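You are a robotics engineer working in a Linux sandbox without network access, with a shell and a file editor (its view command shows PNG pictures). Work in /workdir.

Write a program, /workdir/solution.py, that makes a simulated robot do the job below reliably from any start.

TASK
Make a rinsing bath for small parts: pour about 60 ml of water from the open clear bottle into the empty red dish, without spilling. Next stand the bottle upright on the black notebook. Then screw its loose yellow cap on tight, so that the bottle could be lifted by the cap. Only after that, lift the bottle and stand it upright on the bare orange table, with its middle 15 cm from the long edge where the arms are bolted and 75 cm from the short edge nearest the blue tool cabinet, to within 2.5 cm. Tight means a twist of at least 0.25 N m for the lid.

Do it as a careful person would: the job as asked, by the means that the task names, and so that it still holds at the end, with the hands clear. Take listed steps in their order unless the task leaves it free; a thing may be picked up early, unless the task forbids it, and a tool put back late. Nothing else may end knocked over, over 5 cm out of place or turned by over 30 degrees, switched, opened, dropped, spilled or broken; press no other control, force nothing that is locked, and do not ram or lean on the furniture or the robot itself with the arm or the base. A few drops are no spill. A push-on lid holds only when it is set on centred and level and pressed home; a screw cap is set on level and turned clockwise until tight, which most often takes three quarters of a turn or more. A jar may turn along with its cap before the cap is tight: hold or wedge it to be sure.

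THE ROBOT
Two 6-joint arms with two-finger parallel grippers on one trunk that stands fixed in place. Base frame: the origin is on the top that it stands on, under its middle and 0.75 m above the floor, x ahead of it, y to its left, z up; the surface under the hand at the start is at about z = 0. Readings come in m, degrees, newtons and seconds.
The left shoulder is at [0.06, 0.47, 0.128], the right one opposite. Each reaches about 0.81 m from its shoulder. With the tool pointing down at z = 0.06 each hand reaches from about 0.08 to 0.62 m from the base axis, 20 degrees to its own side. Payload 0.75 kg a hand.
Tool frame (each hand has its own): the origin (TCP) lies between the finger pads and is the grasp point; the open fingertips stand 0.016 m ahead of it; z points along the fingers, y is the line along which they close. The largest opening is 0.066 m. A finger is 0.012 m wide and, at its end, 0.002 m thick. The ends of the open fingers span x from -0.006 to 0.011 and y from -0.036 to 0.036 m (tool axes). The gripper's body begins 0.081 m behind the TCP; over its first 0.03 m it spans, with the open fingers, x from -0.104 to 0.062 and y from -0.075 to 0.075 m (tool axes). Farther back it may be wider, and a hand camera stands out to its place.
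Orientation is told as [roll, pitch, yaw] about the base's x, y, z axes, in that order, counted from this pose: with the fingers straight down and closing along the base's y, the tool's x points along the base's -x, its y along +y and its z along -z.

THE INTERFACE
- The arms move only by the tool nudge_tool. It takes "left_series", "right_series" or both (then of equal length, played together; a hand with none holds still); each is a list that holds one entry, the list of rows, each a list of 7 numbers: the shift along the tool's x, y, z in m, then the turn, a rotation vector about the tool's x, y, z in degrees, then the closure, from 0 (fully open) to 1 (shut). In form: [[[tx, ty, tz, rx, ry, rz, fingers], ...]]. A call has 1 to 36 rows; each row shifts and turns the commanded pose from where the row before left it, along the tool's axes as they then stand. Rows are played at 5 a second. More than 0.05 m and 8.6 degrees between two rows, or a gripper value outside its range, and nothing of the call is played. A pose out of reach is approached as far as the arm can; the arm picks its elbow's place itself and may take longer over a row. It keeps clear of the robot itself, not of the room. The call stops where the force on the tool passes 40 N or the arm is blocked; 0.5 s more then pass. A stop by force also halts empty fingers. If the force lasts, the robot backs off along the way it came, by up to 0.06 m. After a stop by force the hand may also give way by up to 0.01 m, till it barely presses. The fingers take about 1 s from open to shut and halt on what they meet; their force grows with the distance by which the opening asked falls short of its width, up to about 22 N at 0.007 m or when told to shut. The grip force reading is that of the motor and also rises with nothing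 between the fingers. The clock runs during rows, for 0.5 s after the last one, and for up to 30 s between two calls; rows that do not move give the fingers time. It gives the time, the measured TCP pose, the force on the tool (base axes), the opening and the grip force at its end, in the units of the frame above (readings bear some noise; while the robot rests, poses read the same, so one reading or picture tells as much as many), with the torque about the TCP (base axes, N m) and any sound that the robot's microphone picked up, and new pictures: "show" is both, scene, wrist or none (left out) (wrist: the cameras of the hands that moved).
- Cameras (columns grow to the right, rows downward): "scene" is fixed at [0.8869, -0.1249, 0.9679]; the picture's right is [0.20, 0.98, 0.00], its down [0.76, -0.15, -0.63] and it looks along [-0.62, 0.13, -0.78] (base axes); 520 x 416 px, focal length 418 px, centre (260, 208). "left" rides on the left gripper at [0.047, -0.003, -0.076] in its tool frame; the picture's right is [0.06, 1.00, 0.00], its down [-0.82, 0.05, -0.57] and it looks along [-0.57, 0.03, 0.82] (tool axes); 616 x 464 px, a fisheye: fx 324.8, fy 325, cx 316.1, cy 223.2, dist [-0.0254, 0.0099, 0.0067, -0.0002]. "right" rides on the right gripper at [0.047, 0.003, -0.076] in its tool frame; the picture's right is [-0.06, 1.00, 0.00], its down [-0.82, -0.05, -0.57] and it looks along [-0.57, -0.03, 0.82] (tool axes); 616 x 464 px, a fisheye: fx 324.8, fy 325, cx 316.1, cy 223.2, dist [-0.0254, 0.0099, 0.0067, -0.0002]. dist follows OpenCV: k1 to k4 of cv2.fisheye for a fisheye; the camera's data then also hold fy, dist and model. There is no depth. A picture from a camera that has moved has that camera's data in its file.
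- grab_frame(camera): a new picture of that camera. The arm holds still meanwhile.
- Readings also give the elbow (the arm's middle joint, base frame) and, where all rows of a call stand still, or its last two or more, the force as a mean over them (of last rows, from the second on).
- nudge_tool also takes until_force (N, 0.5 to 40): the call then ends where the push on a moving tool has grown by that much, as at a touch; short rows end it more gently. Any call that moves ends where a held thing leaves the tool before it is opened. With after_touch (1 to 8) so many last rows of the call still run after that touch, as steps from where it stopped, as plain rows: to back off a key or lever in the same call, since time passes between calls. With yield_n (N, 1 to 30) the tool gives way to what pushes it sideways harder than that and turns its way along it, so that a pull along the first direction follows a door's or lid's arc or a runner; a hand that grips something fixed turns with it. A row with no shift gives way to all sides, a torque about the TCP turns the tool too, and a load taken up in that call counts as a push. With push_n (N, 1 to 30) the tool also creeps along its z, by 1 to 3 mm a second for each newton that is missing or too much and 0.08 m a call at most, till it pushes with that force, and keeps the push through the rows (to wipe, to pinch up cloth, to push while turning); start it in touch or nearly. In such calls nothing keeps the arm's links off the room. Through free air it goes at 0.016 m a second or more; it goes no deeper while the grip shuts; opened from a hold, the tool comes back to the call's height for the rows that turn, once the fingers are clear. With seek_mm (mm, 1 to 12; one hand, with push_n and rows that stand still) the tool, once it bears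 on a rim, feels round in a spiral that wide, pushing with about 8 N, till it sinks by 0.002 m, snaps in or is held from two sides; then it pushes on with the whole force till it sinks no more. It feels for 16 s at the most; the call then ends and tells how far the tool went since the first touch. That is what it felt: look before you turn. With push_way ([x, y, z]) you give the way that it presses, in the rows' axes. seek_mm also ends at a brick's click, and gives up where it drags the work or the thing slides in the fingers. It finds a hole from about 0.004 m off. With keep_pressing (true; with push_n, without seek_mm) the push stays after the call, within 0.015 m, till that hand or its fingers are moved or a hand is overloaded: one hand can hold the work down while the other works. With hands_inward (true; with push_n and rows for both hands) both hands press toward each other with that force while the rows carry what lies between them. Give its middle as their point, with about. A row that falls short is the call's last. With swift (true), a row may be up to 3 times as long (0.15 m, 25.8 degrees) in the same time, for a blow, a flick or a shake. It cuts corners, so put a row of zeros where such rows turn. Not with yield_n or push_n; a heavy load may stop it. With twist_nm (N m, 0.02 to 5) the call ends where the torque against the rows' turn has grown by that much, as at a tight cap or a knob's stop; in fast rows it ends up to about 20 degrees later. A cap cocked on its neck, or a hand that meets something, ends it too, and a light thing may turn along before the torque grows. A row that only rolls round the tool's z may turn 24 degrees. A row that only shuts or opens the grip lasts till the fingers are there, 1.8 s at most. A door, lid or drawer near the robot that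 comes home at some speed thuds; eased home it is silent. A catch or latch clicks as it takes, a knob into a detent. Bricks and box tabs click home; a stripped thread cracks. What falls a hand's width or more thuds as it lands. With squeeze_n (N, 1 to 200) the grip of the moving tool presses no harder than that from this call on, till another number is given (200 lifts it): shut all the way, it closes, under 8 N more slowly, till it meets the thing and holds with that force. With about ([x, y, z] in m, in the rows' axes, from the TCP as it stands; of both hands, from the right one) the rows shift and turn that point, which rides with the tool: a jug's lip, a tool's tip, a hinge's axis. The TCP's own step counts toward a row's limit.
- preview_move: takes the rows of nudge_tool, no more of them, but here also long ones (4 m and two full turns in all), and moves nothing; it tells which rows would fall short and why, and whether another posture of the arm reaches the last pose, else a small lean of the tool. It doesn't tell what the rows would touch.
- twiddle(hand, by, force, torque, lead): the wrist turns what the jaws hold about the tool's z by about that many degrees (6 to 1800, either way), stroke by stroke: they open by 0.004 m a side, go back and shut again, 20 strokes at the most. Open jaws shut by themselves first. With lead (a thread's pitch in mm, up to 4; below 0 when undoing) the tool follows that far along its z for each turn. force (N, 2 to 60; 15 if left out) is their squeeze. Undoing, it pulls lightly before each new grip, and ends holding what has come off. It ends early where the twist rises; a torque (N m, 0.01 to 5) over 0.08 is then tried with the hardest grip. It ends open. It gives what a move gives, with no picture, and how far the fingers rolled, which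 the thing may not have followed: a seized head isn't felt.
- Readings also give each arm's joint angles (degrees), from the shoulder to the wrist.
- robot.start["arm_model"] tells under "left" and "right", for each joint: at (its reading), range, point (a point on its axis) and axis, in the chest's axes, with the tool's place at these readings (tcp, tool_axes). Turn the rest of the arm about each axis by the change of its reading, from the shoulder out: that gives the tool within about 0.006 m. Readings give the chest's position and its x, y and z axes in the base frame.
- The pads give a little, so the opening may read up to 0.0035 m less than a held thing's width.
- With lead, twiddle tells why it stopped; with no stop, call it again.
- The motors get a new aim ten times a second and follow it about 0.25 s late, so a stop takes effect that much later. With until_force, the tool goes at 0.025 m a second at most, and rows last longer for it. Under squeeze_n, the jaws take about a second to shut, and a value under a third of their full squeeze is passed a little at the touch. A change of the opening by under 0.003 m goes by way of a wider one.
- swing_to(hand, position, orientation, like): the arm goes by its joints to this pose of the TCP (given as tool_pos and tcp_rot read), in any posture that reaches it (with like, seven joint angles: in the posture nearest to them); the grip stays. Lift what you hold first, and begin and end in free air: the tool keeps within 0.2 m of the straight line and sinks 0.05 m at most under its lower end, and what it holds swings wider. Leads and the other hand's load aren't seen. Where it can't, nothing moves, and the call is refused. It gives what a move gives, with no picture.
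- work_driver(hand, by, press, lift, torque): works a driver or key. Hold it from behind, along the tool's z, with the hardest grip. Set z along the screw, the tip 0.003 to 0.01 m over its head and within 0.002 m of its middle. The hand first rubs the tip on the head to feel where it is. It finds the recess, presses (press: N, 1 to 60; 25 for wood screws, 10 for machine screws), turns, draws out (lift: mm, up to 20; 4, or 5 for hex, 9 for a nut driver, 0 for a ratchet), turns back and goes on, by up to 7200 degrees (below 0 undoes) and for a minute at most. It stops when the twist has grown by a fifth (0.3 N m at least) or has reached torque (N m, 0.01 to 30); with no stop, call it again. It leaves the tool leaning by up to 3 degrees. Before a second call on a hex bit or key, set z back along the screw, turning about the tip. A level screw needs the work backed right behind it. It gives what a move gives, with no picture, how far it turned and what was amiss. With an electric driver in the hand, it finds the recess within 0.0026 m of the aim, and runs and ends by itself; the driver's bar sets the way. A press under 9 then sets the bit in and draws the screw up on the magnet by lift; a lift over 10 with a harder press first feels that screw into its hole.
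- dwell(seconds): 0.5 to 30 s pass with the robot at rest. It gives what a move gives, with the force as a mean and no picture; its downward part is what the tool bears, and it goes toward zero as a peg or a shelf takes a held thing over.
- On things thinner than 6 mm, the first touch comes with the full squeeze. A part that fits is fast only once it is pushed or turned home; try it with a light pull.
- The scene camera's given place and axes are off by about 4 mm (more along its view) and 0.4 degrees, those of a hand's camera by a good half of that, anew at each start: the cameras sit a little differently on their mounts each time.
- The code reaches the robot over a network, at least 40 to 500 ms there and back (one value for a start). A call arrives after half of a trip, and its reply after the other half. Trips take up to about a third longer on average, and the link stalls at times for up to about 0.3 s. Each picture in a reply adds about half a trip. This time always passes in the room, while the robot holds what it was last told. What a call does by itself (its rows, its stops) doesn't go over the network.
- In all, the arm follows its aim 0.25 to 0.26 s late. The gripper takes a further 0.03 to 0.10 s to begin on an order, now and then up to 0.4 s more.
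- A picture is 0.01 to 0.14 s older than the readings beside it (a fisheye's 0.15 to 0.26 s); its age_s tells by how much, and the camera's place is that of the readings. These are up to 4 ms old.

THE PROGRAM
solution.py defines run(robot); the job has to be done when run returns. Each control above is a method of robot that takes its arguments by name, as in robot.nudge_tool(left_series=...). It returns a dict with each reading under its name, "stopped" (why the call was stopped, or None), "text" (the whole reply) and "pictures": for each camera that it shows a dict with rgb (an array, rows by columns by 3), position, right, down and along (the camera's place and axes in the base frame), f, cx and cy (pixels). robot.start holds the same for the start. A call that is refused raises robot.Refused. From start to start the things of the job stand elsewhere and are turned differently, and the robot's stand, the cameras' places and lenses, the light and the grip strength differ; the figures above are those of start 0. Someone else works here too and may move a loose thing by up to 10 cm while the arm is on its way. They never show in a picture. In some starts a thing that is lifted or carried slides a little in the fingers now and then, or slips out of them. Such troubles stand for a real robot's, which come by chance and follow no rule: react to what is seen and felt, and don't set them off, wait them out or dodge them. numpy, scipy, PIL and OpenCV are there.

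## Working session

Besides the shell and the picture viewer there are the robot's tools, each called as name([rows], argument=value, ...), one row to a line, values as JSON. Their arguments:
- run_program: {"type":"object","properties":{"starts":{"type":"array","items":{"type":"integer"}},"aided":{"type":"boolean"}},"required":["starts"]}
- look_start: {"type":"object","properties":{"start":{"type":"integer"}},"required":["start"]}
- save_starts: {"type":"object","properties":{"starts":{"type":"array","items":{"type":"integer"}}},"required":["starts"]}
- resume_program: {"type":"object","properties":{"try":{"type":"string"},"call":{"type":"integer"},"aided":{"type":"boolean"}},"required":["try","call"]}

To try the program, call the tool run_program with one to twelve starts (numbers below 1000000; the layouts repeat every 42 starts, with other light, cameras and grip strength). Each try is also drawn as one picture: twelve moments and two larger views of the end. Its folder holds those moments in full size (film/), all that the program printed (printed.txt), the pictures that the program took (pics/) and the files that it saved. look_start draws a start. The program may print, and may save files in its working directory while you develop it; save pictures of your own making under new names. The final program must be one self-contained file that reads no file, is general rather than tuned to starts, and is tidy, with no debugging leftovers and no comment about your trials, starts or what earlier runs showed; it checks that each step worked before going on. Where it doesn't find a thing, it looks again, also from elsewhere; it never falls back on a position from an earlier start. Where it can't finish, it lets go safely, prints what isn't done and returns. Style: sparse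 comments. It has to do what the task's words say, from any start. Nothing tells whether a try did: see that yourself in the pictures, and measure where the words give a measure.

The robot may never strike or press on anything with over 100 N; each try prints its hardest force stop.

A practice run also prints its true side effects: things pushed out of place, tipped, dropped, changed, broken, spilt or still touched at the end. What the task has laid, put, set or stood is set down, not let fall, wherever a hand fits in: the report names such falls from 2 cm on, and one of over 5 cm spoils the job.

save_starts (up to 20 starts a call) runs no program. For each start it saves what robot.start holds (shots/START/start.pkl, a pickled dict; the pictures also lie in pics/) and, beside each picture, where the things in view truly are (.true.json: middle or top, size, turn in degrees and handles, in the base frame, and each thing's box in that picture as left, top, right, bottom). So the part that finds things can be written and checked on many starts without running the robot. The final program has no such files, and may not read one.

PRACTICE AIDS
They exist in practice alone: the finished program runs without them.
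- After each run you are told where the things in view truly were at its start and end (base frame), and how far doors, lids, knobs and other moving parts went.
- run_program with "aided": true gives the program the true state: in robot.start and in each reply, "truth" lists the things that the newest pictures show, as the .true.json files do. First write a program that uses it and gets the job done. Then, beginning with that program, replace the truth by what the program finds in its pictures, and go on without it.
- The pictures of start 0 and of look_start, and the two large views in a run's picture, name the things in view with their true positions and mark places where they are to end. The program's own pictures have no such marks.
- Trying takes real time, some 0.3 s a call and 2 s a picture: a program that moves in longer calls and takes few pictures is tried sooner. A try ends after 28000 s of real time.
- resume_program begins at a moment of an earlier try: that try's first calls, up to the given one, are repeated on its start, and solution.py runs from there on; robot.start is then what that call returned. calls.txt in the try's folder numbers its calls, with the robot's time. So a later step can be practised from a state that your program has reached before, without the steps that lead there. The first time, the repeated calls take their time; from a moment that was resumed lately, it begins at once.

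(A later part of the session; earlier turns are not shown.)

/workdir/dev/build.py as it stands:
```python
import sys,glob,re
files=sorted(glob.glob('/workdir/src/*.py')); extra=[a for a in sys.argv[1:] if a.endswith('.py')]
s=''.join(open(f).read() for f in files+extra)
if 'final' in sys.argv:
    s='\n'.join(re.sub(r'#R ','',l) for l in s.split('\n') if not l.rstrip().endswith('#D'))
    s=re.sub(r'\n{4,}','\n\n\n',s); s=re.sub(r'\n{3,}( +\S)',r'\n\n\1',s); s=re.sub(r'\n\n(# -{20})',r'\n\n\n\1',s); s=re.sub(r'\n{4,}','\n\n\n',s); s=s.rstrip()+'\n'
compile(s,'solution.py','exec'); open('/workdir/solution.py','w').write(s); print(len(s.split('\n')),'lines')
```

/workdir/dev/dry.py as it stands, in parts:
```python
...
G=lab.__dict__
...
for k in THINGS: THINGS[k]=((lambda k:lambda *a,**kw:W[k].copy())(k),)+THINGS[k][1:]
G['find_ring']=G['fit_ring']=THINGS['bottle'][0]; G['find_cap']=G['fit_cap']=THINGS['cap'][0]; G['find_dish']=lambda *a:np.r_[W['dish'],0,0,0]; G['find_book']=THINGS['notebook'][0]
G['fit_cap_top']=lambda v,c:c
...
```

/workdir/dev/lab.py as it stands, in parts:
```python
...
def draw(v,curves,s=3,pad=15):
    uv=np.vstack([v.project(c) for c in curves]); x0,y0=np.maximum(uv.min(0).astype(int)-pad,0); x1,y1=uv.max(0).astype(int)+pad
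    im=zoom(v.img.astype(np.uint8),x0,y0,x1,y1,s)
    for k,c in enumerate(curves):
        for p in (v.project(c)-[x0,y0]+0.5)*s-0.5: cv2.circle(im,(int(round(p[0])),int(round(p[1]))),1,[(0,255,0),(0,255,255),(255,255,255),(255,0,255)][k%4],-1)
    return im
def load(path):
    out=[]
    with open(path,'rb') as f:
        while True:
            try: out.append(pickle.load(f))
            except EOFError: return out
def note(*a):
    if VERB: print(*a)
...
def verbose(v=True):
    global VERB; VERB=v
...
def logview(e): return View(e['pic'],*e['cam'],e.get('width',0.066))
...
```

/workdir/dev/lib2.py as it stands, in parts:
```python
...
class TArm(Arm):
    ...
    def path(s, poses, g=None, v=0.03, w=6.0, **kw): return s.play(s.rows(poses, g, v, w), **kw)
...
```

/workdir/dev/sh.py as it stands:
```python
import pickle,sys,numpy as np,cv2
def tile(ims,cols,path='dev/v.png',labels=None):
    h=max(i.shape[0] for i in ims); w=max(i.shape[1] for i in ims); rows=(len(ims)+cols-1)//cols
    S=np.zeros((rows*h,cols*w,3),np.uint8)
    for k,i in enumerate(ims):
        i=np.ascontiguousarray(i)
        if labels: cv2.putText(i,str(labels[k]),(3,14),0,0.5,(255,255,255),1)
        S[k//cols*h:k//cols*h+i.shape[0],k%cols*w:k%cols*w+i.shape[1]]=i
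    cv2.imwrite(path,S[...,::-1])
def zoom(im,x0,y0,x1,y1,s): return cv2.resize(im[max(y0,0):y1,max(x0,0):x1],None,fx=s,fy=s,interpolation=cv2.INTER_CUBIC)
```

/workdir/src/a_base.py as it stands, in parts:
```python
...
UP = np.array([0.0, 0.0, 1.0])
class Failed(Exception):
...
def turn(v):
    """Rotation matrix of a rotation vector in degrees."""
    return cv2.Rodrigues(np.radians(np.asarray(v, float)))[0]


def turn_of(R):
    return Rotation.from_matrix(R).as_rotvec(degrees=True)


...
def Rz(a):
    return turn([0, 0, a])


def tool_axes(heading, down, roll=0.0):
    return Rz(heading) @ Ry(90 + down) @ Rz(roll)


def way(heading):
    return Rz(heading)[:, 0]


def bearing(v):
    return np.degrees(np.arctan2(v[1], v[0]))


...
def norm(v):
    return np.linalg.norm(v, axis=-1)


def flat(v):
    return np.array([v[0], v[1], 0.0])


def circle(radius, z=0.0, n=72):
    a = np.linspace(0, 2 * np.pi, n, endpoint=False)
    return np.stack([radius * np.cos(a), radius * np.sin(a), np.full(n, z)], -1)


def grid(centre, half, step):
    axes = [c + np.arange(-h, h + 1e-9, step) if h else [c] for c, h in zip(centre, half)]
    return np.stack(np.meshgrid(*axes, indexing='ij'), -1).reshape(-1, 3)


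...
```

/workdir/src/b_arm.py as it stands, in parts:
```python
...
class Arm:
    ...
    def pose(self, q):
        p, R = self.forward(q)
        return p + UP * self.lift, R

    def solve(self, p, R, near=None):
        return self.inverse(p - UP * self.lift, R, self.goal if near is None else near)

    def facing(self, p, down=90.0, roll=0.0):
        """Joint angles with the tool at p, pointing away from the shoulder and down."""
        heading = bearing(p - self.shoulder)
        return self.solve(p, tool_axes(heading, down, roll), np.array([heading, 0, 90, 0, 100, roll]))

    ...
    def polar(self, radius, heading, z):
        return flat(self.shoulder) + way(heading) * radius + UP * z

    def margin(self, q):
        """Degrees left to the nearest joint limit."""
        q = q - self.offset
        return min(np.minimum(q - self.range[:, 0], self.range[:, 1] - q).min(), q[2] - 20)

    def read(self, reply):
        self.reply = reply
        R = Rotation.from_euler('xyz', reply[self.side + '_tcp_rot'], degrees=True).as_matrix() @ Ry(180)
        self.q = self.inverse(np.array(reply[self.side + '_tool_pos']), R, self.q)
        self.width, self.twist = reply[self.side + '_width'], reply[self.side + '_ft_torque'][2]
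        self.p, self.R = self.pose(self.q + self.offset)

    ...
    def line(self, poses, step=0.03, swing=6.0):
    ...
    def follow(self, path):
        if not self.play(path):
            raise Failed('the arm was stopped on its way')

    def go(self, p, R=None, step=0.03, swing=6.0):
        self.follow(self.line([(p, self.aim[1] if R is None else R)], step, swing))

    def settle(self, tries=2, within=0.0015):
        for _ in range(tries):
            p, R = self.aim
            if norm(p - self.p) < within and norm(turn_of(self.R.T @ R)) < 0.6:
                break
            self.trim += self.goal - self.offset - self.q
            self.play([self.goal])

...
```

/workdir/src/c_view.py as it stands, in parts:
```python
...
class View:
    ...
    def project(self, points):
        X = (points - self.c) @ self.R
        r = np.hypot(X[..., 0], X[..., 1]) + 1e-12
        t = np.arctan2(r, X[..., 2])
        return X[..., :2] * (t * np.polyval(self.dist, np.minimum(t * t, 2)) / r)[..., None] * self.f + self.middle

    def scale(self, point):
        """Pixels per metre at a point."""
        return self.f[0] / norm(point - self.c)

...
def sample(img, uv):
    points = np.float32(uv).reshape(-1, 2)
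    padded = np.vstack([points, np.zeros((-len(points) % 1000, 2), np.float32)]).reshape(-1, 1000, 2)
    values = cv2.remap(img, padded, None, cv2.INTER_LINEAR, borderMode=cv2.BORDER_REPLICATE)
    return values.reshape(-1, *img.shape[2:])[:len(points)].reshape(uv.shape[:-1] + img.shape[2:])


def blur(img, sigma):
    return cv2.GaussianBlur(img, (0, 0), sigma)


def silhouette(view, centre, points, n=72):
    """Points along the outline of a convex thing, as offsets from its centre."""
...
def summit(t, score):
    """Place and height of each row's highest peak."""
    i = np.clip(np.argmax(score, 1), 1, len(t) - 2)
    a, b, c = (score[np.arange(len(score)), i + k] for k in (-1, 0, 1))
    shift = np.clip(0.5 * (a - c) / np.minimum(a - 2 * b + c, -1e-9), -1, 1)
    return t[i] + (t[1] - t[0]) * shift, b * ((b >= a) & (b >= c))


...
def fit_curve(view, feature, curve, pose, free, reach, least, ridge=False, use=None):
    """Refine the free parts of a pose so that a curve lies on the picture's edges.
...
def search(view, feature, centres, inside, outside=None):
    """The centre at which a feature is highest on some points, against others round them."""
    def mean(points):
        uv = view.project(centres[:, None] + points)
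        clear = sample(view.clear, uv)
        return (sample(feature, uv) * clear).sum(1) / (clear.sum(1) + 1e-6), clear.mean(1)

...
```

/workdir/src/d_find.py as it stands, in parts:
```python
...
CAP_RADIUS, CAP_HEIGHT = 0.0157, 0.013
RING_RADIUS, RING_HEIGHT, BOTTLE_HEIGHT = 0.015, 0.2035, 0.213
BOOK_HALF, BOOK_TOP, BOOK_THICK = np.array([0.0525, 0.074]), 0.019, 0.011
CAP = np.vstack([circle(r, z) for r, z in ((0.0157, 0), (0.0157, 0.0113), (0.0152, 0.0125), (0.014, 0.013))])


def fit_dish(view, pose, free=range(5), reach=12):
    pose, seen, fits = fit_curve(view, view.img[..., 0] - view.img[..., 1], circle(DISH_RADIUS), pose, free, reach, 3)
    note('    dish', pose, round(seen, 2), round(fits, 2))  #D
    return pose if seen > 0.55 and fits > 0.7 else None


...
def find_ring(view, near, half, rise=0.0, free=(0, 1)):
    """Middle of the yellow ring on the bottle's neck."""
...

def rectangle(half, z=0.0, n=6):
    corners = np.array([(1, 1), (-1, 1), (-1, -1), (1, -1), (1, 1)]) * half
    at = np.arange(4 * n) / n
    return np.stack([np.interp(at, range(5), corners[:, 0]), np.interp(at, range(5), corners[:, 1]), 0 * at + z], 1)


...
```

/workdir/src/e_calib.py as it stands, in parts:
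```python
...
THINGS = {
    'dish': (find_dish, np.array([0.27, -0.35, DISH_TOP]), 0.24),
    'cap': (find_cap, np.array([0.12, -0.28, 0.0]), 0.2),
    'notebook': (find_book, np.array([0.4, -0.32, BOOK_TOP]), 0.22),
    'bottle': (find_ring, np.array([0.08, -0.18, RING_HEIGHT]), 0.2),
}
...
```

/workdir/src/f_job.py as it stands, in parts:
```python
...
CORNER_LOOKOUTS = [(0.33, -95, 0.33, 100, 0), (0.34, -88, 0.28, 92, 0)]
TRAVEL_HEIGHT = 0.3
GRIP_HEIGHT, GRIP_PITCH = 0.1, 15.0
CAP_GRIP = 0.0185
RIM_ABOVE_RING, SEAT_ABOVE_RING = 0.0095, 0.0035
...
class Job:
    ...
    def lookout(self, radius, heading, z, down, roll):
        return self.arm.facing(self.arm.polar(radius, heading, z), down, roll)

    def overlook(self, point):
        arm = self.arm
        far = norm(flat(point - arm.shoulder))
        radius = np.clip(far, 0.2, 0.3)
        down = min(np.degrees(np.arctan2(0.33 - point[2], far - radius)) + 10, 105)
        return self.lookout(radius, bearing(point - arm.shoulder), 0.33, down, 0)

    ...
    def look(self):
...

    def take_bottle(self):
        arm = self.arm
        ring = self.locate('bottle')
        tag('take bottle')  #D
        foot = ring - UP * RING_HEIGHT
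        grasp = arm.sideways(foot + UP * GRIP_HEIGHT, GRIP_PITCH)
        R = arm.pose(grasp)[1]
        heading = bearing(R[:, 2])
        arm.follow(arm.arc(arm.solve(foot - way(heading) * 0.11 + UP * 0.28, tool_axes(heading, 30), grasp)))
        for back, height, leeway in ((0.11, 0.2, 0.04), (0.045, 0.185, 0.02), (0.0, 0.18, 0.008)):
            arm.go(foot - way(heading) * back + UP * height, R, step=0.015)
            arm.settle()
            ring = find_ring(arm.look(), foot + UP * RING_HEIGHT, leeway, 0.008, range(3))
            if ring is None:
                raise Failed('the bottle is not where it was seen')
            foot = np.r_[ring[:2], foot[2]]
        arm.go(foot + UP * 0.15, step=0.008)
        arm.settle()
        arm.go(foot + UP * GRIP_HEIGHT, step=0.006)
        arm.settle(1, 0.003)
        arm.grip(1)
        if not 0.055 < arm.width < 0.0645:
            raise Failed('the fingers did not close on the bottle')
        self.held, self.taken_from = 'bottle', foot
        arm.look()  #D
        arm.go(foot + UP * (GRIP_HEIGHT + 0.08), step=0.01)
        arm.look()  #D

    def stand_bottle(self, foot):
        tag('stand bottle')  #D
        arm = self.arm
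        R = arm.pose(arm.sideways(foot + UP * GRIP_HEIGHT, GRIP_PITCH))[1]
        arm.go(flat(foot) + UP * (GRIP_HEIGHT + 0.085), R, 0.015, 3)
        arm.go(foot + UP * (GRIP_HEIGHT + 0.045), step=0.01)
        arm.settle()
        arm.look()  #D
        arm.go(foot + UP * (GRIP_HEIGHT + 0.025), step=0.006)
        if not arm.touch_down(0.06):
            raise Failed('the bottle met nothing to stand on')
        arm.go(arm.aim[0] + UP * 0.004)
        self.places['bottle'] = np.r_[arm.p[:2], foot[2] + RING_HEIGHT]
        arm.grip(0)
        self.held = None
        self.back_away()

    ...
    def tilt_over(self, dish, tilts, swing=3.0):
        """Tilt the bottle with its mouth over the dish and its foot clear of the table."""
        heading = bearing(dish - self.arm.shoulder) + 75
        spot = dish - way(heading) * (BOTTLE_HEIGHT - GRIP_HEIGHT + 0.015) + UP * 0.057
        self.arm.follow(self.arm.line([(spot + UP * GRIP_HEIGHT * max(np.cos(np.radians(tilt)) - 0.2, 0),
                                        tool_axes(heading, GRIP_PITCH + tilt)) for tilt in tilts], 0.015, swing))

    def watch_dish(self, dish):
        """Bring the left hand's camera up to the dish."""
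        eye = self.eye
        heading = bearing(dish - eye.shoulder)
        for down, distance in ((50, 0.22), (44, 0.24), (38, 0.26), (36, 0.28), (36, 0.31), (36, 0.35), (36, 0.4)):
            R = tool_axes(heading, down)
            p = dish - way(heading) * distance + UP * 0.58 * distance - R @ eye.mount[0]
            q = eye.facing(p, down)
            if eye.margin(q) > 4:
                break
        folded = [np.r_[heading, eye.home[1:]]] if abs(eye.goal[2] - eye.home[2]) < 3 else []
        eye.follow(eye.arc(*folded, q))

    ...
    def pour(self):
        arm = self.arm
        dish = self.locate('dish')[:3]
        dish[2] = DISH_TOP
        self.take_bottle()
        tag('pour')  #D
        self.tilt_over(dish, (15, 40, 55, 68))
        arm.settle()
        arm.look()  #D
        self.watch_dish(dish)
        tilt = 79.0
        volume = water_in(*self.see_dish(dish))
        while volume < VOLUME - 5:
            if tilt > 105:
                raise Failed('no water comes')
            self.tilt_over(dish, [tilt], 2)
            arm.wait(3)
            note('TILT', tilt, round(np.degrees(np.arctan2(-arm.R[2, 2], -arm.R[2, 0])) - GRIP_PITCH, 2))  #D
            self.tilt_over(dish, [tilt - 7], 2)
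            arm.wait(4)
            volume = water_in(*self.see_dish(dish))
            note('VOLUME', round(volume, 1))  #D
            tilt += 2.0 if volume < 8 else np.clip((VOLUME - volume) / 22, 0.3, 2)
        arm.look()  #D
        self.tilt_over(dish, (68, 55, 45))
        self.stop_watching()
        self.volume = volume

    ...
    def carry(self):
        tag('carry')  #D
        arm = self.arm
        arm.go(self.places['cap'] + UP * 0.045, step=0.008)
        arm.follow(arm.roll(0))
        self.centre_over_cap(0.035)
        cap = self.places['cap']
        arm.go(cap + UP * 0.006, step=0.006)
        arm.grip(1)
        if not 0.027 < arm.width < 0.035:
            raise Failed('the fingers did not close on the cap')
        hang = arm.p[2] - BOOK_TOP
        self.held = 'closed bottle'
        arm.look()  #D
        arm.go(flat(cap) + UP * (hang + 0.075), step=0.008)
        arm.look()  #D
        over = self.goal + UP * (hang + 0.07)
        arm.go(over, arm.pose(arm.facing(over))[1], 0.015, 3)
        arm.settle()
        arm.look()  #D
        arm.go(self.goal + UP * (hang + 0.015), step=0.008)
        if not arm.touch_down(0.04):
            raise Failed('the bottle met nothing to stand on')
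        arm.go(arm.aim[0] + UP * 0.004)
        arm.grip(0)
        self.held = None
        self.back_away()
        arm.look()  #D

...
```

```bash
cd /workdir && cat > dev/ed.py <<'E'
def sub(f,a,b):
    f='/workdir/'+f; s=open(f).read(); assert s.count(a)>=1,(f,a); open(f,'w').write(s.replace(a,b,1))
E
python - <<'E'
import sys; sys.path.insert(0,'dev')
from ed import sub
f='src/f_job.py'
sub(f,'''        return self.arm.facing(self.arm.polar(radius, heading, z), down, roll)
''','''        arm = self.arm
        return np.minimum(arm.facing(arm.polar(radius, heading, z), down, roll), arm.range[:, 1] + arm.offset - 2)
''')
sub(f,'''        heading = bearing(dish - eye.shoulder)
        for down, distance in ((50, 0.22), (44, 0.24), (38, 0.26), (36, 0.28), (36, 0.31), (36, 0.35), (36, 0.4)):
            R = tool_axes(heading, down)
            p = dish - way(heading) * distance + UP * 0.58 * distance - R @ eye.mount[0]
            q = eye.facing(p, down)
            if eye.margin(q) > 4:
                break
        folded = [np.r_[heading, eye.home[1:]]] if abs(eye.goal[2] - eye.home[2]) < 3 else []
''','''        for down, distance in ((50, 0.22), (44, 0.24), (38, 0.26), (36, 0.28), (36, 0.31), (36, 0.35), (36, 0.4)):
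            heading = -np.degrees(np.arccos(np.clip((dish[0] - LANE) / distance, -0.8, 0.8)))
            R = tool_axes(heading, down)
            q = eye.solve(dish - way(heading) * distance + UP * 0.58 * distance - R @ eye.mount[0], R, eye.home)
            if eye.margin(q) > 4:
                break
        folded = [np.r_[q[0], eye.home[1:]]] if abs(eye.goal[0] - eye.home[0]) < 20 else []
''')
sub(f,"TRAVEL_HEIGHT = 0.3\n","TRAVEL_HEIGHT = 0.3\nLANE = 0.175  # the left hand comes in along this x, between the pole and the rover\n")
sub(f,'''        self.arm.follow(self.arm.line([(spot + UP * GRIP_HEIGHT * max(np.cos(np.radians(tilt)) - 0.2, 0),
                                        tool_axes(heading, GRIP_PITCH + tilt)) for tilt in tilts], 0.015, swing))
''','''        for tilt in tilts:
            self.swing(spot + UP * GRIP_HEIGHT * max(np.cos(np.radians(tilt)) - 0.2, 0),
                       tool_axes(heading, GRIP_PITCH + tilt), swing)
''')
sub(f,'''    def take_bottle(self):''','''    def swing(self, p, R, swing=3.0):
        """Carry the bottle to a pose, keeping it away from the arm's own shoulder."""
        arm = self.arm
        p0, R0 = arm.aim
        middle = (p0 + p) / 2
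        out = flat(middle - arm.shoulder)
        if norm(p - p0) > 0.1 and norm(out) < 0.22:
            middle += out * (0.22 / norm(out) - 1)
        arm.follow(arm.line([(middle, R0 @ turn(turn_of(R0.T @ R) / 2)), (p, R)], 0.015, swing))

    def take_bottle(self):''')
sub(f,"        arm.go(flat(foot) + UP * (GRIP_HEIGHT + 0.085), R, 0.015, 3)\n","        self.swing(flat(foot) + UP * (GRIP_HEIGHT + 0.085), R)\n")
sub(f,"        arm.go(over, arm.pose(arm.facing(over))[1], 0.015, 3)\n","        self.swing(over, arm.pose(arm.facing(over))[1])\n")
sub(f,"(15, 40, 55, 68))","(15, 45, 68))")
sub(f,"(68, 55, 45))","(68, 45))")
E
python dev/dry.py | tr '\n' ';' | sed 's/;\([rl] \)/\n\1/g; s/[0-9]* ok 60;//g'; python dev/build.py
```

```text
41 ok 60
r survey           margin 2.0(0) q5 107.7(22) pole 10.6(1) wheel 10.6(9) dish 23.2(0) base 17.5(0) bottle 11.5(8)
r locate notebook  margin 2.3(20) q5 89.6(35) pole 9.8(1) wheel 12.6(8) dish 27.1(33) base 23.9(35) bottle 13.8(8)
r locate dish      margin 7.2(25) q5 95.4(35) pole 21.4(23) wheel 11.3(33) dish 26.6(35) base 20.3(41) bottle 17.2(4)
r locate bottle    margin 7.1(25) q5 58.1(5) pole 3.4(2) wheel 11.5(11) dish 22.7(1) base 15.8(20) bottle 8.2(18)
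r take bottle      margin 8.3(37) q5 62.0(16) pole 4.4(2) wheel 5.9(11) dish 2.0(4) base 3.6(37) bottle 2.1(15)
r pour             margin 16.7(41) q5 61.9(21) pole 7.6(20) wheel 4.0(37) dish 3.0(7) base 4.5(7) floor 4.7(20)
l pour             margin 5.0(1) q5 34.1(23) pole 4.6(12) wheel 4.0(23) dish 10.9(20) base 22.9(26) bottle -3.1(17)
r stand bottle     margin 25.1(20) q5 58.9(5) pole 34.4(23) wheel 2.0(8) dish 1.8(1) base 7.1(20) bottle 3.0(20)
r locate cap       margin 3.3(9) q5 63.5(5) pole 9.1(1) wheel 12.7(11) dish 25.1(35) base 20.2(3) bottle 10.1(20)
r take cap         margin 9.4(9) q5 44.1(18) pole 10.6(25) wheel 16.7(2) dish 3.9(8) base 2.4(9) bottle 11.9(1)
r seat cap         margin 15.0(1) q5 91.8(20) pole 8.0(28) wheel 3.5(8) dish 19.2(1) base 16.6(24)
r screw            margin 15.0(0) q5 91.8(20) pole 26.2(1) wheel 3.4(8) dish 19.1(1) base 19.6(20)
r tighten          margin 5.0(1) q5 93.0(20) pole 25.9(1) wheel 3.7(8) dish 19.9(1) base 20.2(20) bottle 2.3(30)
r carry            margin 7.2(4) q5 84.9(18) pole 6.1(22) wheel 1.9(8) dish 2.8(1) base 7.3(7) bottle 2.4(19);1054 lines
```

run_program(starts=[0,5,13], aided=true)

```text
start 0: the program ran to its end; ended at 60 s after 28 calls; force stops 0; side effects: none; picture: runs/022_start0/film.png
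truly, at the start (base frame, m): water bottle middle [0.052, -0.217, 0.107], turned 144.0 degrees; red parts dish middle [0.252, -0.325, 0.023], turned -112.0 degrees; notebook middle [0.454, -0.299, 0.013], turned 166.0 degrees; table front strip top [0.04, 0.15, 0.0], turned -90.0 degrees; front port wheel middle [0.455, 0.376, 0.144], turned to -0.0 degrees (shut 0.0, open 360.0); mouse cord middle [0.387, 0.45, 0.006]; mouse scroll wheel middle [0.365, 0.244, 0.025], turned to 0.0 degrees (shut 0.0, open 360.0); rear port wheel middle [0.404, -0.09, 0.178], turned to -0.0 degrees (shut 0.0, open 360.0); lid middle [0.08, -0.3, 0.007], turned -90.0 degrees; pendant reverse key middle [0.306, 0.741, 0.033], slid to -0.0 (shut 0.0, open 0.002); pliers middle [0.29, -0.678, 0.008], turned -10.0 degrees; computer mouse middle [0.357, 0.213, 0.019], turned -106.0 degrees; small cutting mat middle [0.49, -0.276, 0.005], turned -89.0 degrees; pendant power knob middle [0.258, 0.764, 0.037], turned to 0.0 degrees (shut 0.0, open 90.0); pendant spin key middle [0.302, 0.77, 0.033], slid to -0.0 (shut 0.0, open 0.002); deck screw middle [0.609, 0.173, 0.347], turned -90.0 degrees
truly, at the end (base frame, m): water bottle middle [0.052, -0.217, 0.107], turned 144.0 degrees; red parts dish middle [0.252, -0.325, 0.023], turned -112.0 degrees; notebook middle [0.454, -0.299, 0.013], turned 166.0 degrees; table front strip top [0.04, 0.15, 0.0], turned -90.0 degrees; lid middle [0.08, -0.3, 0.007], turned -90.0 degrees; front port wheel middle [0.455, 0.376, 0.144], turned to -0.0 degrees (shut 0.0, open 360.0); mouse cord middle [0.387, 0.45, 0.006]; rear port wheel middle [0.404, -0.09, 0.178], turned to -0.0 degrees (shut 0.0, open 360.0); mouse scroll wheel middle [0.365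, 0.244, 0.025], turned to 0.0 degrees (shut 0.0, open 360.0); pendant reverse key middle [0.306, 0.741, 0.033], slid to -0.0 (shut 0.0, open 0.002); computer mouse middle [0.357, 0.213, 0.019], turned -106.0 degrees; small cutting mat middle [0.49, -0.276, 0.005], turned -89.0 degrees; pendant power knob middle [0.258, 0.764, 0.037], turned to 0.0 degrees (shut 0.0, open 90.0); pendant spin key middle [0.302, 0.77, 0.033], slid to -0.0 (shut 0.0, open 0.002); deck screw middle [0.609, 0.173, 0.347], turned -90.0 degrees; radio pendant middle [0.327, 0.774, 0.015], turned -82.0 degrees
truly, parts that move: front port wheel turns from 0 (shut) to 360 (open) degrees: -0 at the start, -0 to -0 on the way, -0 at the end; mouse scroll wheel turns from 0 (shut) to 360 (open) degrees: 0 at the start, 0 to 0 on the way, 0 at the end; rear port wheel turns from 0 (shut) to 360 (open) degrees: -0 at the start, -0 to -0 on the way, -0 at the end; pendant reverse key slides from 0 (shut) to 2 (open) mm: -0 at the start, -0 to -0 on the way, -0 at the end; pendant power knob turns from 0 (shut) to 90 (open) degrees: 0 at the start, 0 to 0 on the way, 0 at the end; pendant spin key slides from 0 (shut) to 2 (open) mm: -0 at the start, -0 to -0 on the way, -0 at the end; pendant forward key slides from 0 (shut) to 2 (open) mm: -0 at the start, -0 to -0 on the way, -0 at the end
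FAILED ['take bottle'] the bottle is not where it was seen

start 5: the program ran to its end; ended at 55 s after 27 calls; force stops 0; side effects: none; picture: runs/022_start5/film.png
truly, at the start (base frame, m): water bottle middle [0.119, -0.184, 0.107], turned -64.0 degrees; red parts dish middle [0.274, -0.418, 0.023], turned 15.0 degrees; notebook middle [0.461, -0.253, 0.013], turned -130.0 degrees; table front strip top [0.04, 0.15, 0.0], turned -90.0 degrees; front port wheel middle [0.455, 0.376, 0.144], turned to -0.0 degrees (shut 0.0, open 360.0); mouse cord middle [0.387, 0.45, 0.006]; pliers middle [0.289, -0.678, 0.008], turned -10.0 degrees; mouse scroll wheel middle [0.365, 0.244, 0.025], turned to 0.0 degrees (shut 0.0, open 360.0); pendant reverse key middle [0.306, 0.741, 0.033], slid to -0.0 (shut 0.0, open 0.002); small cutting mat middle [0.49, -0.276, 0.005], turned -89.0 degrees; computer mouse middle [0.357, 0.213, 0.019], turned -106.0 degrees; pendant power knob middle [0.259, 0.764, 0.037], turned to 0.0 degrees (shut 0.0, open 90.0); rear port wheel middle [0.404, -0.09, 0.178], turned to -0.0 degrees (shut 0.0, open 360.0); pendant spin key middle [0.302, 0.77, 0.033], slid to -0.0 (shut 0.0, open 0.002); marker pen middle [0.27, -0.755, 0.009], turned -6.0 degrees; radio pendant middle [0.327, 0.774, 0.015], turned -82.0 degrees
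truly, at the end (base frame, m): water bottle middle [0.119, -0.184, 0.107], turned -64.0 degrees; red parts dish middle [0.274, -0.418, 0.023], turned 15.0 degrees; notebook middle [0.461, -0.253, 0.013], turned -130.0 degrees; table front strip top [0.04, 0.15, 0.0], turned -90.0 degrees; lid middle [0.08, -0.3, 0.007], turned -90.0 degrees; front port wheel middle [0.455, 0.376, 0.144], turned to -0.0 degrees (shut 0.0, open 360.0); rear port wheel middle [0.404, -0.09, 0.178], turned to -0.0 degrees (shut 0.0, open 360.0); mouse cord middle [0.387, 0.45, 0.006]; small cutting mat middle [0.49, -0.276, 0.005], turned -89.0 degrees; mouse scroll wheel middle [0.365, 0.244, 0.025], turned to 0.0 degrees (shut 0.0, open 360.0); green wire spool middle [0.572, 0.375, 0.056], turned -90.0 degrees; pendant reverse key middle [0.306, 0.741, 0.033], slid to -0.0 (shut 0.0, open 0.002); computer mouse middle [0.357, 0.213, 0.019], turned -106.0 degrees; pendant power knob middle [0.259, 0.764, 0.037], turned to 0.0 degrees (shut 0.0, open 90.0); pendant spin key middle [0.302, 0.77, 0.033], slid to -0.0 (shut 0.0, open 0.002); radio pendant middle [0.327, 0.774, 0.015], turned -82.0 degrees
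truly, parts that move: front port wheel turns from 0 (shut) to 360 (open) degrees: -0 at the start, -0 to -0 on the way, -0 at the end; mouse scroll wheel turns from 0 (shut) to 360 (open) degrees: 0 at the start, 0 to 0 on the way, 0 at the end; pendant reverse key slides from 0 (shut) to 2 (open) mm: -0 at the start, -0 to -0 on the way, -0 at the end; pendant power knob turns from 0 (shut) to 90 (open) degrees: 0 at the start, 0 to 0 on the way, 0 at the end; rear port wheel turns from 0 (shut) to 360 (open) degrees: -0 at the start, -0 to -0 on the way, -0 at the end; pendant spin key slides from 0 (shut) to 2 (open) mm: -0 at the start, -0 to -0 on the way, -0 at the end; pendant forward key slides from 0 (shut) to 2 (open) mm: -0 at the start, -0 to -0 on the way, -0 at the end
FAILED ['take bottle'] the bottle is not where it was seen

start 13: the program ran to its end; ended at 52 s after 27 calls; force stops 0; side effects: none; picture: runs/022_start13/film.png
truly, at the start (base frame, m): water bottle middle [0.01, -0.17, 0.107], turned 26.0 degrees; red parts dish middle [0.264, -0.432, 0.023], turned 69.0 degrees; notebook middle [0.45, -0.377, 0.013], turned -131.0 degrees; table front strip top [0.04, 0.15, 0.0], turned -90.0 degrees; front port wheel middle [0.455, 0.376, 0.144], turned to -0.0 degrees (shut 0.0, open 360.0); rear port wheel middle [0.404, -0.09, 0.178], turned to -0.0 degrees (shut 0.0, open 360.0); mouse cord middle [0.387, 0.45, 0.006]; lid middle [0.08, -0.3, 0.007], turned -90.0 degrees; mouse scroll wheel middle [0.365, 0.244, 0.025], turned to 0.0 degrees (shut 0.0, open 360.0); small cutting mat middle [0.49, -0.276, 0.005], turned -89.0 degrees; pendant reverse key middle [0.306, 0.741, 0.033], slid to -0.0 (shut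 0.0, open 0.002); computer mouse middle [0.357, 0.213, 0.019], turned -106.0 degrees; pendant power knob middle [0.259, 0.764, 0.037], turned to 0.0 degrees (shut 0.0, open 90.0); pendant spin key middle [0.302, 0.77, 0.033], slid to -0.0 (shut 0.0, open 0.002); radio pendant middle [0.327, 0.774, 0.015], turned -82.0 degrees; pendant forward key middle [0.298, 0.8, 0.033], slid to -0.0 (shut 0.0, open 0.002)
truly, at the end (base frame, m): water bottle middle [0.01, -0.17, 0.107], turned 26.0 degrees; red parts dish middle [0.264, -0.432, 0.023], turned 69.0 degrees; notebook middle [0.45, -0.377, 0.013], turned -131.0 degrees; table front strip top [0.04, 0.15, 0.0], turned -90.0 degrees; lid middle [0.08, -0.3, 0.007], turned -90.0 degrees; front port wheel middle [0.455, 0.376, 0.144], turned to -0.0 degrees (shut 0.0, open 360.0); mouse cord middle [0.387, 0.45, 0.006]; rear port wheel middle [0.404, -0.09, 0.178], turned to -0.0 degrees (shut 0.0, open 360.0); mouse scroll wheel middle [0.365, 0.244, 0.025], turned to 0.0 degrees (shut 0.0, open 360.0); pendant reverse key middle [0.306, 0.741, 0.033], slid to -0.0 (shut 0.0, open 0.002); computer mouse middle [0.357, 0.213, 0.019], turned -106.0 degrees; pendant power knob middle [0.259, 0.764, 0.037], turned to 0.0 degrees (shut 0.0, open 90.0); pendant spin key middle [0.302, 0.77, 0.033], slid to -0.0 (shut 0.0, open 0.002); radio pendant middle [0.327, 0.774, 0.015], turned -82.0 degrees; pendant forward key middle [0.298, 0.8, 0.033], slid to -0.0 (shut 0.0, open 0.002); small cutting mat middle [0.49, -0.276, 0.005], turned -89.0 degrees
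truly, parts that move: front port wheel turns from 0 (shut) to 360 (open) degrees: -0 at the start, -0 to -0 on the way, -0 at the end; rear port wheel turns from 0 (shut) to 360 (open) degrees: -0 at the start, -0 to -0 on the way, -0 at the end; mouse scroll wheel turns from 0 (shut) to 360 (open) degrees: 0 at the start, 0 to 0 on the way, 0 at the end; pendant reverse key slides from 0 (shut) to 2 (open) mm: -0 at the start, -0 to -0 on the way, -0 at the end; pendant power knob turns from 0 (shut) to 90 (open) degrees: 0 at the start, 0 to 0 on the way, 0 at the end; pendant spin key slides from 0 (shut) to 2 (open) mm: -0 at the start, -0 to -0 on the way, -0 at the end; pendant forward key slides from 0 (shut) to 2 (open) mm: -0 at the start, -0 to -0 on the way, -0 at the end
FAILED ['take bottle'] the bottle is not where it was seen
```

```bash
cd /workdir && for n in 0 5 13; do sed -n '/== locate bottle/,$p' runs/022_start$n/notes.txt | cut -c1-170 | grep -v "^  \. "; done; cat > dev/pics.py <<'E'
"""pics.py run_dir(s) -t tag -i idx,idx -s scale -c cols -z x0,y0,x1,y1"""
from lab import *
import argparse
P=argparse.ArgumentParser(); P.add_argument('dirs',nargs='+'); P.add_argument('-t'); P.add_argument('-i'); P.add_argument('-s',type=float,default=0.5); P.add_argument('-c',type=int,default=4); P.add_argument('-z'); P.add_argument('--side'); A=P.parse_args()
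ims=[];lb=[]
for d in A.dirs:
    L=list(enumerate(load(f'runs/{d}/log.pkl')))
    if A.t: L=[e for e in L if e[1]['tag'] in A.t.split(',')]
    if A.side: L=[e for e in L if e[1]['side']==A.side]
    if A.i: L=[L[int(i)] for i in A.i.split(',') if -len(L)<=int(i)<len(L)]
    for i,e in L:
        z=[int(x) for x in A.z.split(',')] if A.z else [0,0,616,464]
        ims.append(zoom(e['pic']['rgb'],*z,A.s)); lb.append(f"{d.split('start')[1]}:{i} {e['tag']}")
tile(ims,A.c,labels=lb)
E
python dev/pics.py 022_start0 022_start5 022_start13 -t "locate bottle,take bottle" -i 0,1,2 -c 3 -s 0.7
```

```text
== locate bottle
  pic 10 right ('bottle', [0.052, -0.217, 0.107], 144.0, 0) ('lid', [0.08, -0.3, 0.007], -90.0, 0)
    ring search [ 0.0443 -0.217   0.2035] 0.078
    ring [ 0.0442 -0.2168  0.2035] 1.0 0.96
== take bottle
  pic 11 right ('bottle', [0.052, -0.217, 0.107], 144.0, 0) ('lid', [0.08, -0.3, 0.007], -90.0, 0)
    ring search [ 0.0342 -0.2048  0.2055] 0.055
    ring [ 0.0125 -0.1807  0.2086] 0.0 0.0
  pic 12 right ('bottle', [0.052, -0.217, 0.107], 144.0, 0) ('lid', [0.08, -0.3, 0.007], -90.0, 0)
== locate bottle
  pic 10 right ('bottle', [0.119, -0.184, 0.107], -64.0, 0) ('lid', [0.08, -0.3, 0.007], -90.0, 0)
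    ring search [ 0.1231 -0.1871  0.2035] 0.067
    ring [ 0.1235 -0.1867  0.2035] 1.0 0.83
== take bottle
  pic 11 right ('bottle', [0.119, -0.184, 0.107], -64.0, 0) ('lid', [0.08, -0.3, 0.007], -90.0, 0)
    ring search [ 0.1155 -0.1667  0.2075] 0.055
    ring [ 0.1024 -0.1411  0.2107] 0.0 0.0
  pic 12 right ('bottle', [0.119, -0.184, 0.107], -64.0, 0) ('lid', [0.08, -0.3, 0.007], -90.0, 0)
== locate bottle
  pic 10 right ('bottle', [0.01, -0.17, 0.107], 26.0, 0) ('lid', [0.08, -0.3, 0.007], -90.0, 0)
    ring search [-0.0075 -0.168   0.2035] 0.054
    ring [-0.0072 -0.1675  0.2035] 1.0 0.71
== take bottle
  pic 11 right ('bottle', [0.01, -0.17, 0.107], 26.0, 0) ('lid', [0.08, -0.3, 0.007], -90.0, 0)
    ring search [-0.0112 -0.1635  0.1995] 0.054
    ring [-0.0344 -0.1456  0.2017] 0.0 0.0
  pic 12 right ('bottle', [0.01, -0.17, 0.107], 26.0, 0) ('lid', [0.08, -0.3, 0.007], -90.0, 0)
```

View /workdir/dev/v.png

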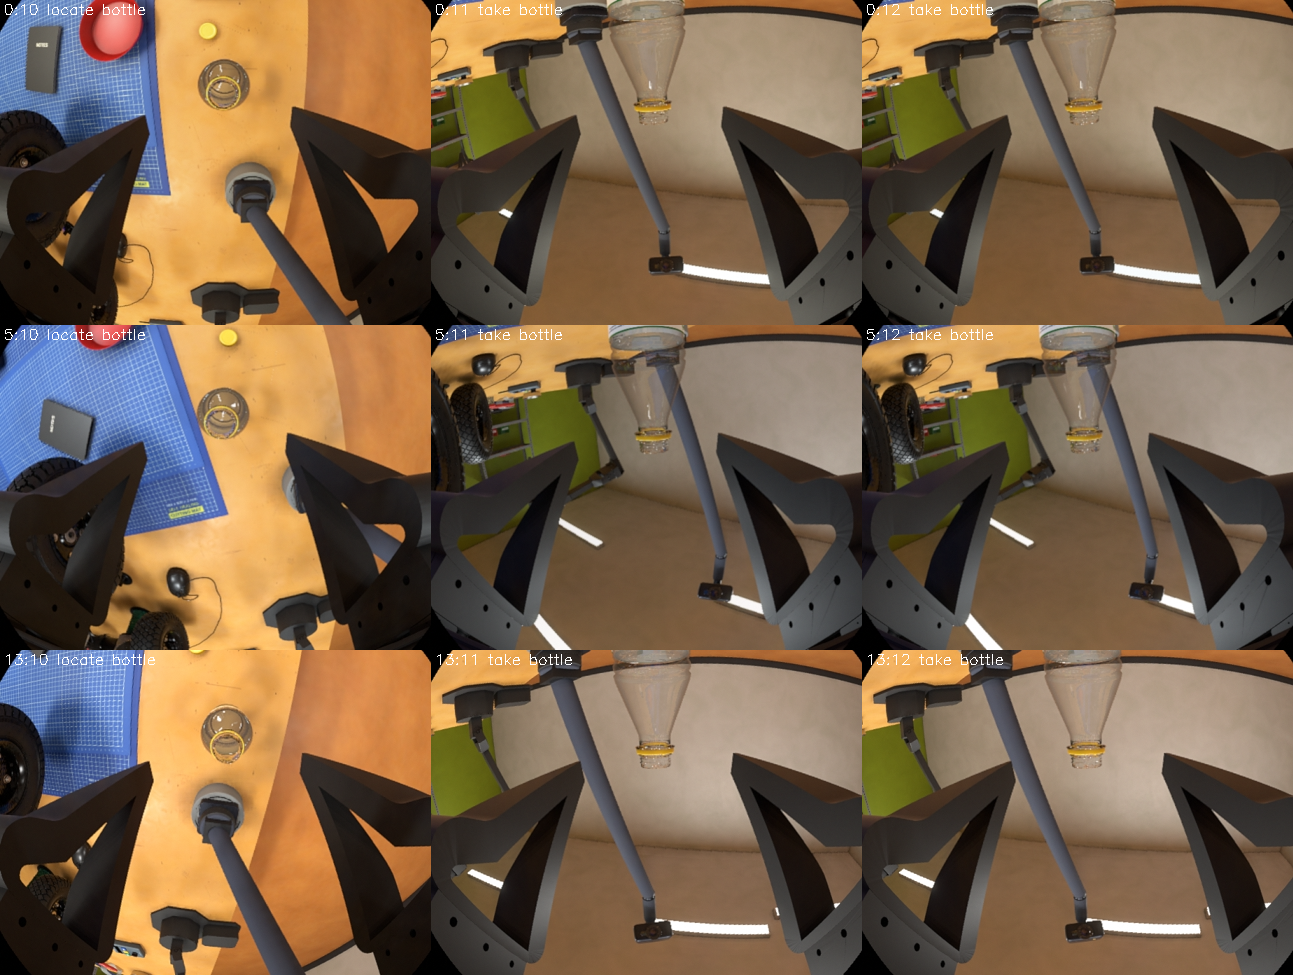

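```bash
cd /workdir && python - <<'E'
import sys; sys.path.insert(0,'dev')
from ed import sub
sub('src/d_find.py','def rectangle(half','''def find_ring_from_side(view, near, half):
    """Middle of the ring from about its own height, where it shows as a bar."""
    r, g, b = cv2.split(view.img)
    gold = np.minimum(r, 1.3 * g) - b
    side = way(bearing(near - view.c) + 90)
    inside = np.linspace(-0.014, 0.014, 8)[:, None] * side
    outside = np.vstack([inside[::2] + UP * 0.007, inside[::2] - UP * 0.007, [side * 0.02, side * -0.02] * 2])
    centre, score = search(view, blur(gold, 1), grid(near, [half, half, 0.014], 0.002), inside, outside)
    pose, _, fits = fit_curve(view, gold, lambda pose: silhouette(view, pose[:3], RING, 144), np.r_[centre, 0, 0, 0],
                              range(3), 0.003 * view.scale(centre), 5)
    note('    ring side', centre, round(score), pose[:3], round(fits, 2))  #D
    return pose[:3] if score > 30 and fits > 0.5 and norm(pose[:3] - centre) < 0.04 else None


def rectangle(half''')
sub('src/d_find.py','def fit_dish(','def fit_dish(') 
sub('src/d_find.py',"(0.014, 0.013))])\n","(0.014, 0.013))])\nRING = np.vstack([circle(0.016, -0.0015), circle(0.016, 0.0015)])\n")
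E
cat > dev/e8.py <<'E'
from lab import *
verbose(); ims=[]
for n in (0,5,13):
    L=load(f'runs/022_start{n}/log.pkl'); top=find_ring(logview(L[10]),THINGS['bottle'][1],0.2); v=logview(L[11])
    r=find_ring_from_side(v,top,0.04); r=top if r is None else r
    print((r-top)@Rz(bearing(r-v.c))*1000)
    ims.append(draw(v,[r+silhouette(v,r,RING,40)],6))
tile(ims,3)
E
python dev/e8.py
```

```text
    ring search [ 0.044  -0.216   0.2035] 0.072
    ring [ 0.0442 -0.2168  0.2035] 1.0 0.96
    ring side [ 0.0262 -0.1948  0.2075] 101 [-0.0373 -0.1248  0.2216] 0.81
[0. 0. 0.]
    ring search [ 0.124  -0.186   0.2035] 0.065
    ring [ 0.1235 -0.1867  0.2035] 1.0 0.83
    ring side [ 0.1115 -0.1587  0.2095] 90 [ 0.0715 -0.0788  0.2233] 0.89
[0. 0. 0.]
    ring search [-0.008  -0.168   0.2035] 0.05
    ring [-0.0072 -0.1675  0.2035] 1.0 0.71
    ring side [-0.0312 -0.1475  0.2035] 105 [-0.0742 -0.1145  0.2091] 0.89
[0. 0. 0.]
```

View /workdir/dev/v.png

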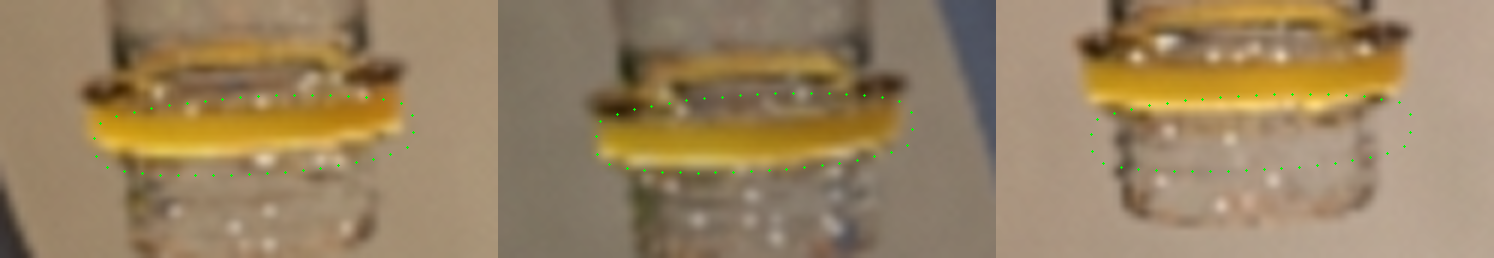

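```bash
cd /workdir && python - <<'E'
import sys,re; sys.path.insert(0,'dev')
from ed import sub
s=open('src/d_find.py').read()
a=s.index('def find_ring_from_side'); b=s.index('def rectangle(half')
s=s[:a]+'''def find_ring_from_side(view, near):
    """Middle of the ring from about its own height, where it shows as a bar."""
    r, g, b = cv2.split(view.img)
    side = way(bearing(near - view.c) + 90)
    across, up = np.arange(-0.04, 0.04, 0.00025), np.arange(-0.016, 0.016, 0.00025)
    gold = sample(np.minimum(r, 1.3 * g) - b, view.project(near + across[:, None] * side + up[:, None, None] * UP))
    bar = cv2.morphologyEx(blur(gold, 2), cv2.MORPH_TOPHAT, np.ones((41, 1)))
    row, column = np.unravel_index(np.argmax(cv2.blur(bar, (110, 9))), bar.shape)
    slope = gaussian_filter1d(bar[max(row - 6, 0):row + 7].mean(0), 3, order=1)
    ends, strength = summit(across, np.array([slope * (across < across[column] - 0.008),
                                              -slope * (across > across[column] + 0.008)]))
    ring = view.c + (near + ends.mean() * side + up[row] * UP - view.c) * BAR_LENGTH / (ends[1] - ends[0])
    note('    ring side', ring, (ring - near) @ Rz(bearing(near - view.c)) * 1000, strength.round(1))  #D
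    return ring if strength.min() > 2 and norm(ring - near) < 0.025 else None


'''+s[b:]
s=s.replace("RING = np.vstack([circle(0.016, -0.0015), circle(0.016, 0.0015)])\n","")
s=s.replace("RING_RADIUS, RING_HEIGHT, BOTTLE_HEIGHT = 0.015, 0.2035, 0.213","RING_RADIUS, BAR_LENGTH, RING_HEIGHT, BOTTLE_HEIGHT = 0.015, 0.0312, 0.2035, 0.213")
open('src/d_find.py','w').write(s)
f='src/f_job.py'
sub(f,'''        for back, height, leeway in ((0.11, 0.2, 0.04), (0.045, 0.185, 0.02), (0.0, 0.18, 0.008)):
            arm.go(foot - way(heading) * back + UP * height, R, step=0.015)
            arm.settle()
            ring = find_ring(arm.look(), foot + UP * RING_HEIGHT, leeway, 0.008, range(3))
            if ring is None:
                raise Failed('the bottle is not where it was seen')
            foot = np.r_[ring[:2], foot[2]]
''','''        for back, trust in ((0.08, 0.0), (0.0, 0.5)):
            arm.go(foot - way(heading) * back + UP * 0.228, R, step=0.015)
            arm.settle()
            ring = find_ring_from_side(arm.look(), foot + UP * RING_HEIGHT)
            if ring is None:
                raise Failed('the bottle is not where it was seen')
            foot = foot + flat(ring - foot) - way(heading) * (1 - trust) * (way(heading) @ (ring - foot))
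''')
sub(f,"foot - way(heading) * 0.11 + UP * 0.28","foot - way(heading) * 0.1 + UP * 0.29")
sub('dev/dry.py',"G['find_ring']=","G['find_ring_from_side']=G['find_ring']=")
E
cat > dev/e8.py <<'E'
from lab import *
verbose(); ims=[]
for n in (0,5,13):
    L=load(f'runs/022_start{n}/log.pkl'); top=find_ring(logview(L[10]),THINGS['bottle'][1],0.2); v=logview(L[11])
    r=find_ring_from_side(v,top); print(v.c)
E
python dev/e8.py; python dev/dry.py | grep "take b"; python dev/build.py; grep -h -A0 "^calib" runs/022_start13/notes.txt | cut -c1-420
```

```text
    ring search [ 0.044  -0.216   0.2035] 0.072
    ring [ 0.0442 -0.2168  0.2035] 1.0 0.96
    ring side [ 0.0429 -0.2145  0.2036] [ 2.5854 -0.6267  0.1406] [7.2 5.8]
[ 0.176  -0.3606  0.1738]
    ring search [ 0.124  -0.186   0.2035] 0.065
    ring [ 0.1235 -0.1867  0.2035] 1.0 0.83
    ring side [ 0.1215 -0.1811  0.2054] [ 6.0126 -0.6172  1.9462] [6.8 5.1]
[ 0.2097 -0.3631  0.1736]
    ring search [-0.008  -0.168   0.2035] 0.05
    ring [-0.0072 -0.1675  0.2035] 1.0 0.71
    ring side [-0.0058 -0.1682  0.1988] [-1.495  -0.2923 -4.6809] [7.3 6.6]
[ 0.146  -0.2879  0.1754]
r take bottle      margin 8.4(37) q5 61.8(16) pole 4.4(2) wheel 6.4(11) dish 2.0(4) base 3.6(37) bottle 2.1(20)
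1070 lines
calib [ 0.   -0.11  0.27  1.85  3.59 -1.73] -0.0015 [-1.  -0.4  0.2 -0.8 -0.1 -0. ] [('d', 0.6), ('c', 0.7), ('n', 0.1), ('b', 4.9), ('d', 0.4), ('c', 0.3), ('n', 1.4), ('b', 5.1), ('d', 0.7), ('b', 4.6), ('c', 0.6), ('b', 0.3), ('d', 0.6), ('c', 0.5), ('n', 0.8), ('d', 0.7), ('c', 0.1), ('n', 0.5), ('c', 0.3), ('n', 0.9), ('b', 6.0)] {'bottle': array([ 0.0935, -0.2081,  0.2035]), 'cap': array([ 0.0669, -0.2962,  0. 
--
calib [ 0.    0.24  0.23  2.03  3.71 -2.28] -0.0009 [-1.  -0.5 -0.1 -1.  -0.3 -0.2] [('d', 0.7), ('c', 0.4), ('n', 0.9), ('b', 5.5), ('d', 0.5), ('c', 0.4), ('d', 0.7), ('c', 0.4), ('b', 1.2), ('c', 0.6), ('d', 0.6), ('c', 0.2), ('n', 1.8), ('d', 0.8), ('c', 0.3), ('n', 1.5), ('c', 0.2), ('n', 1.2), ('b', 0.3)] {'bottle': array([-0.0055, -0.168 ,  0.2035]), 'cap': array([ 0.0654, -0.297 ,  0.    ]), 'dish': array([ 0
```

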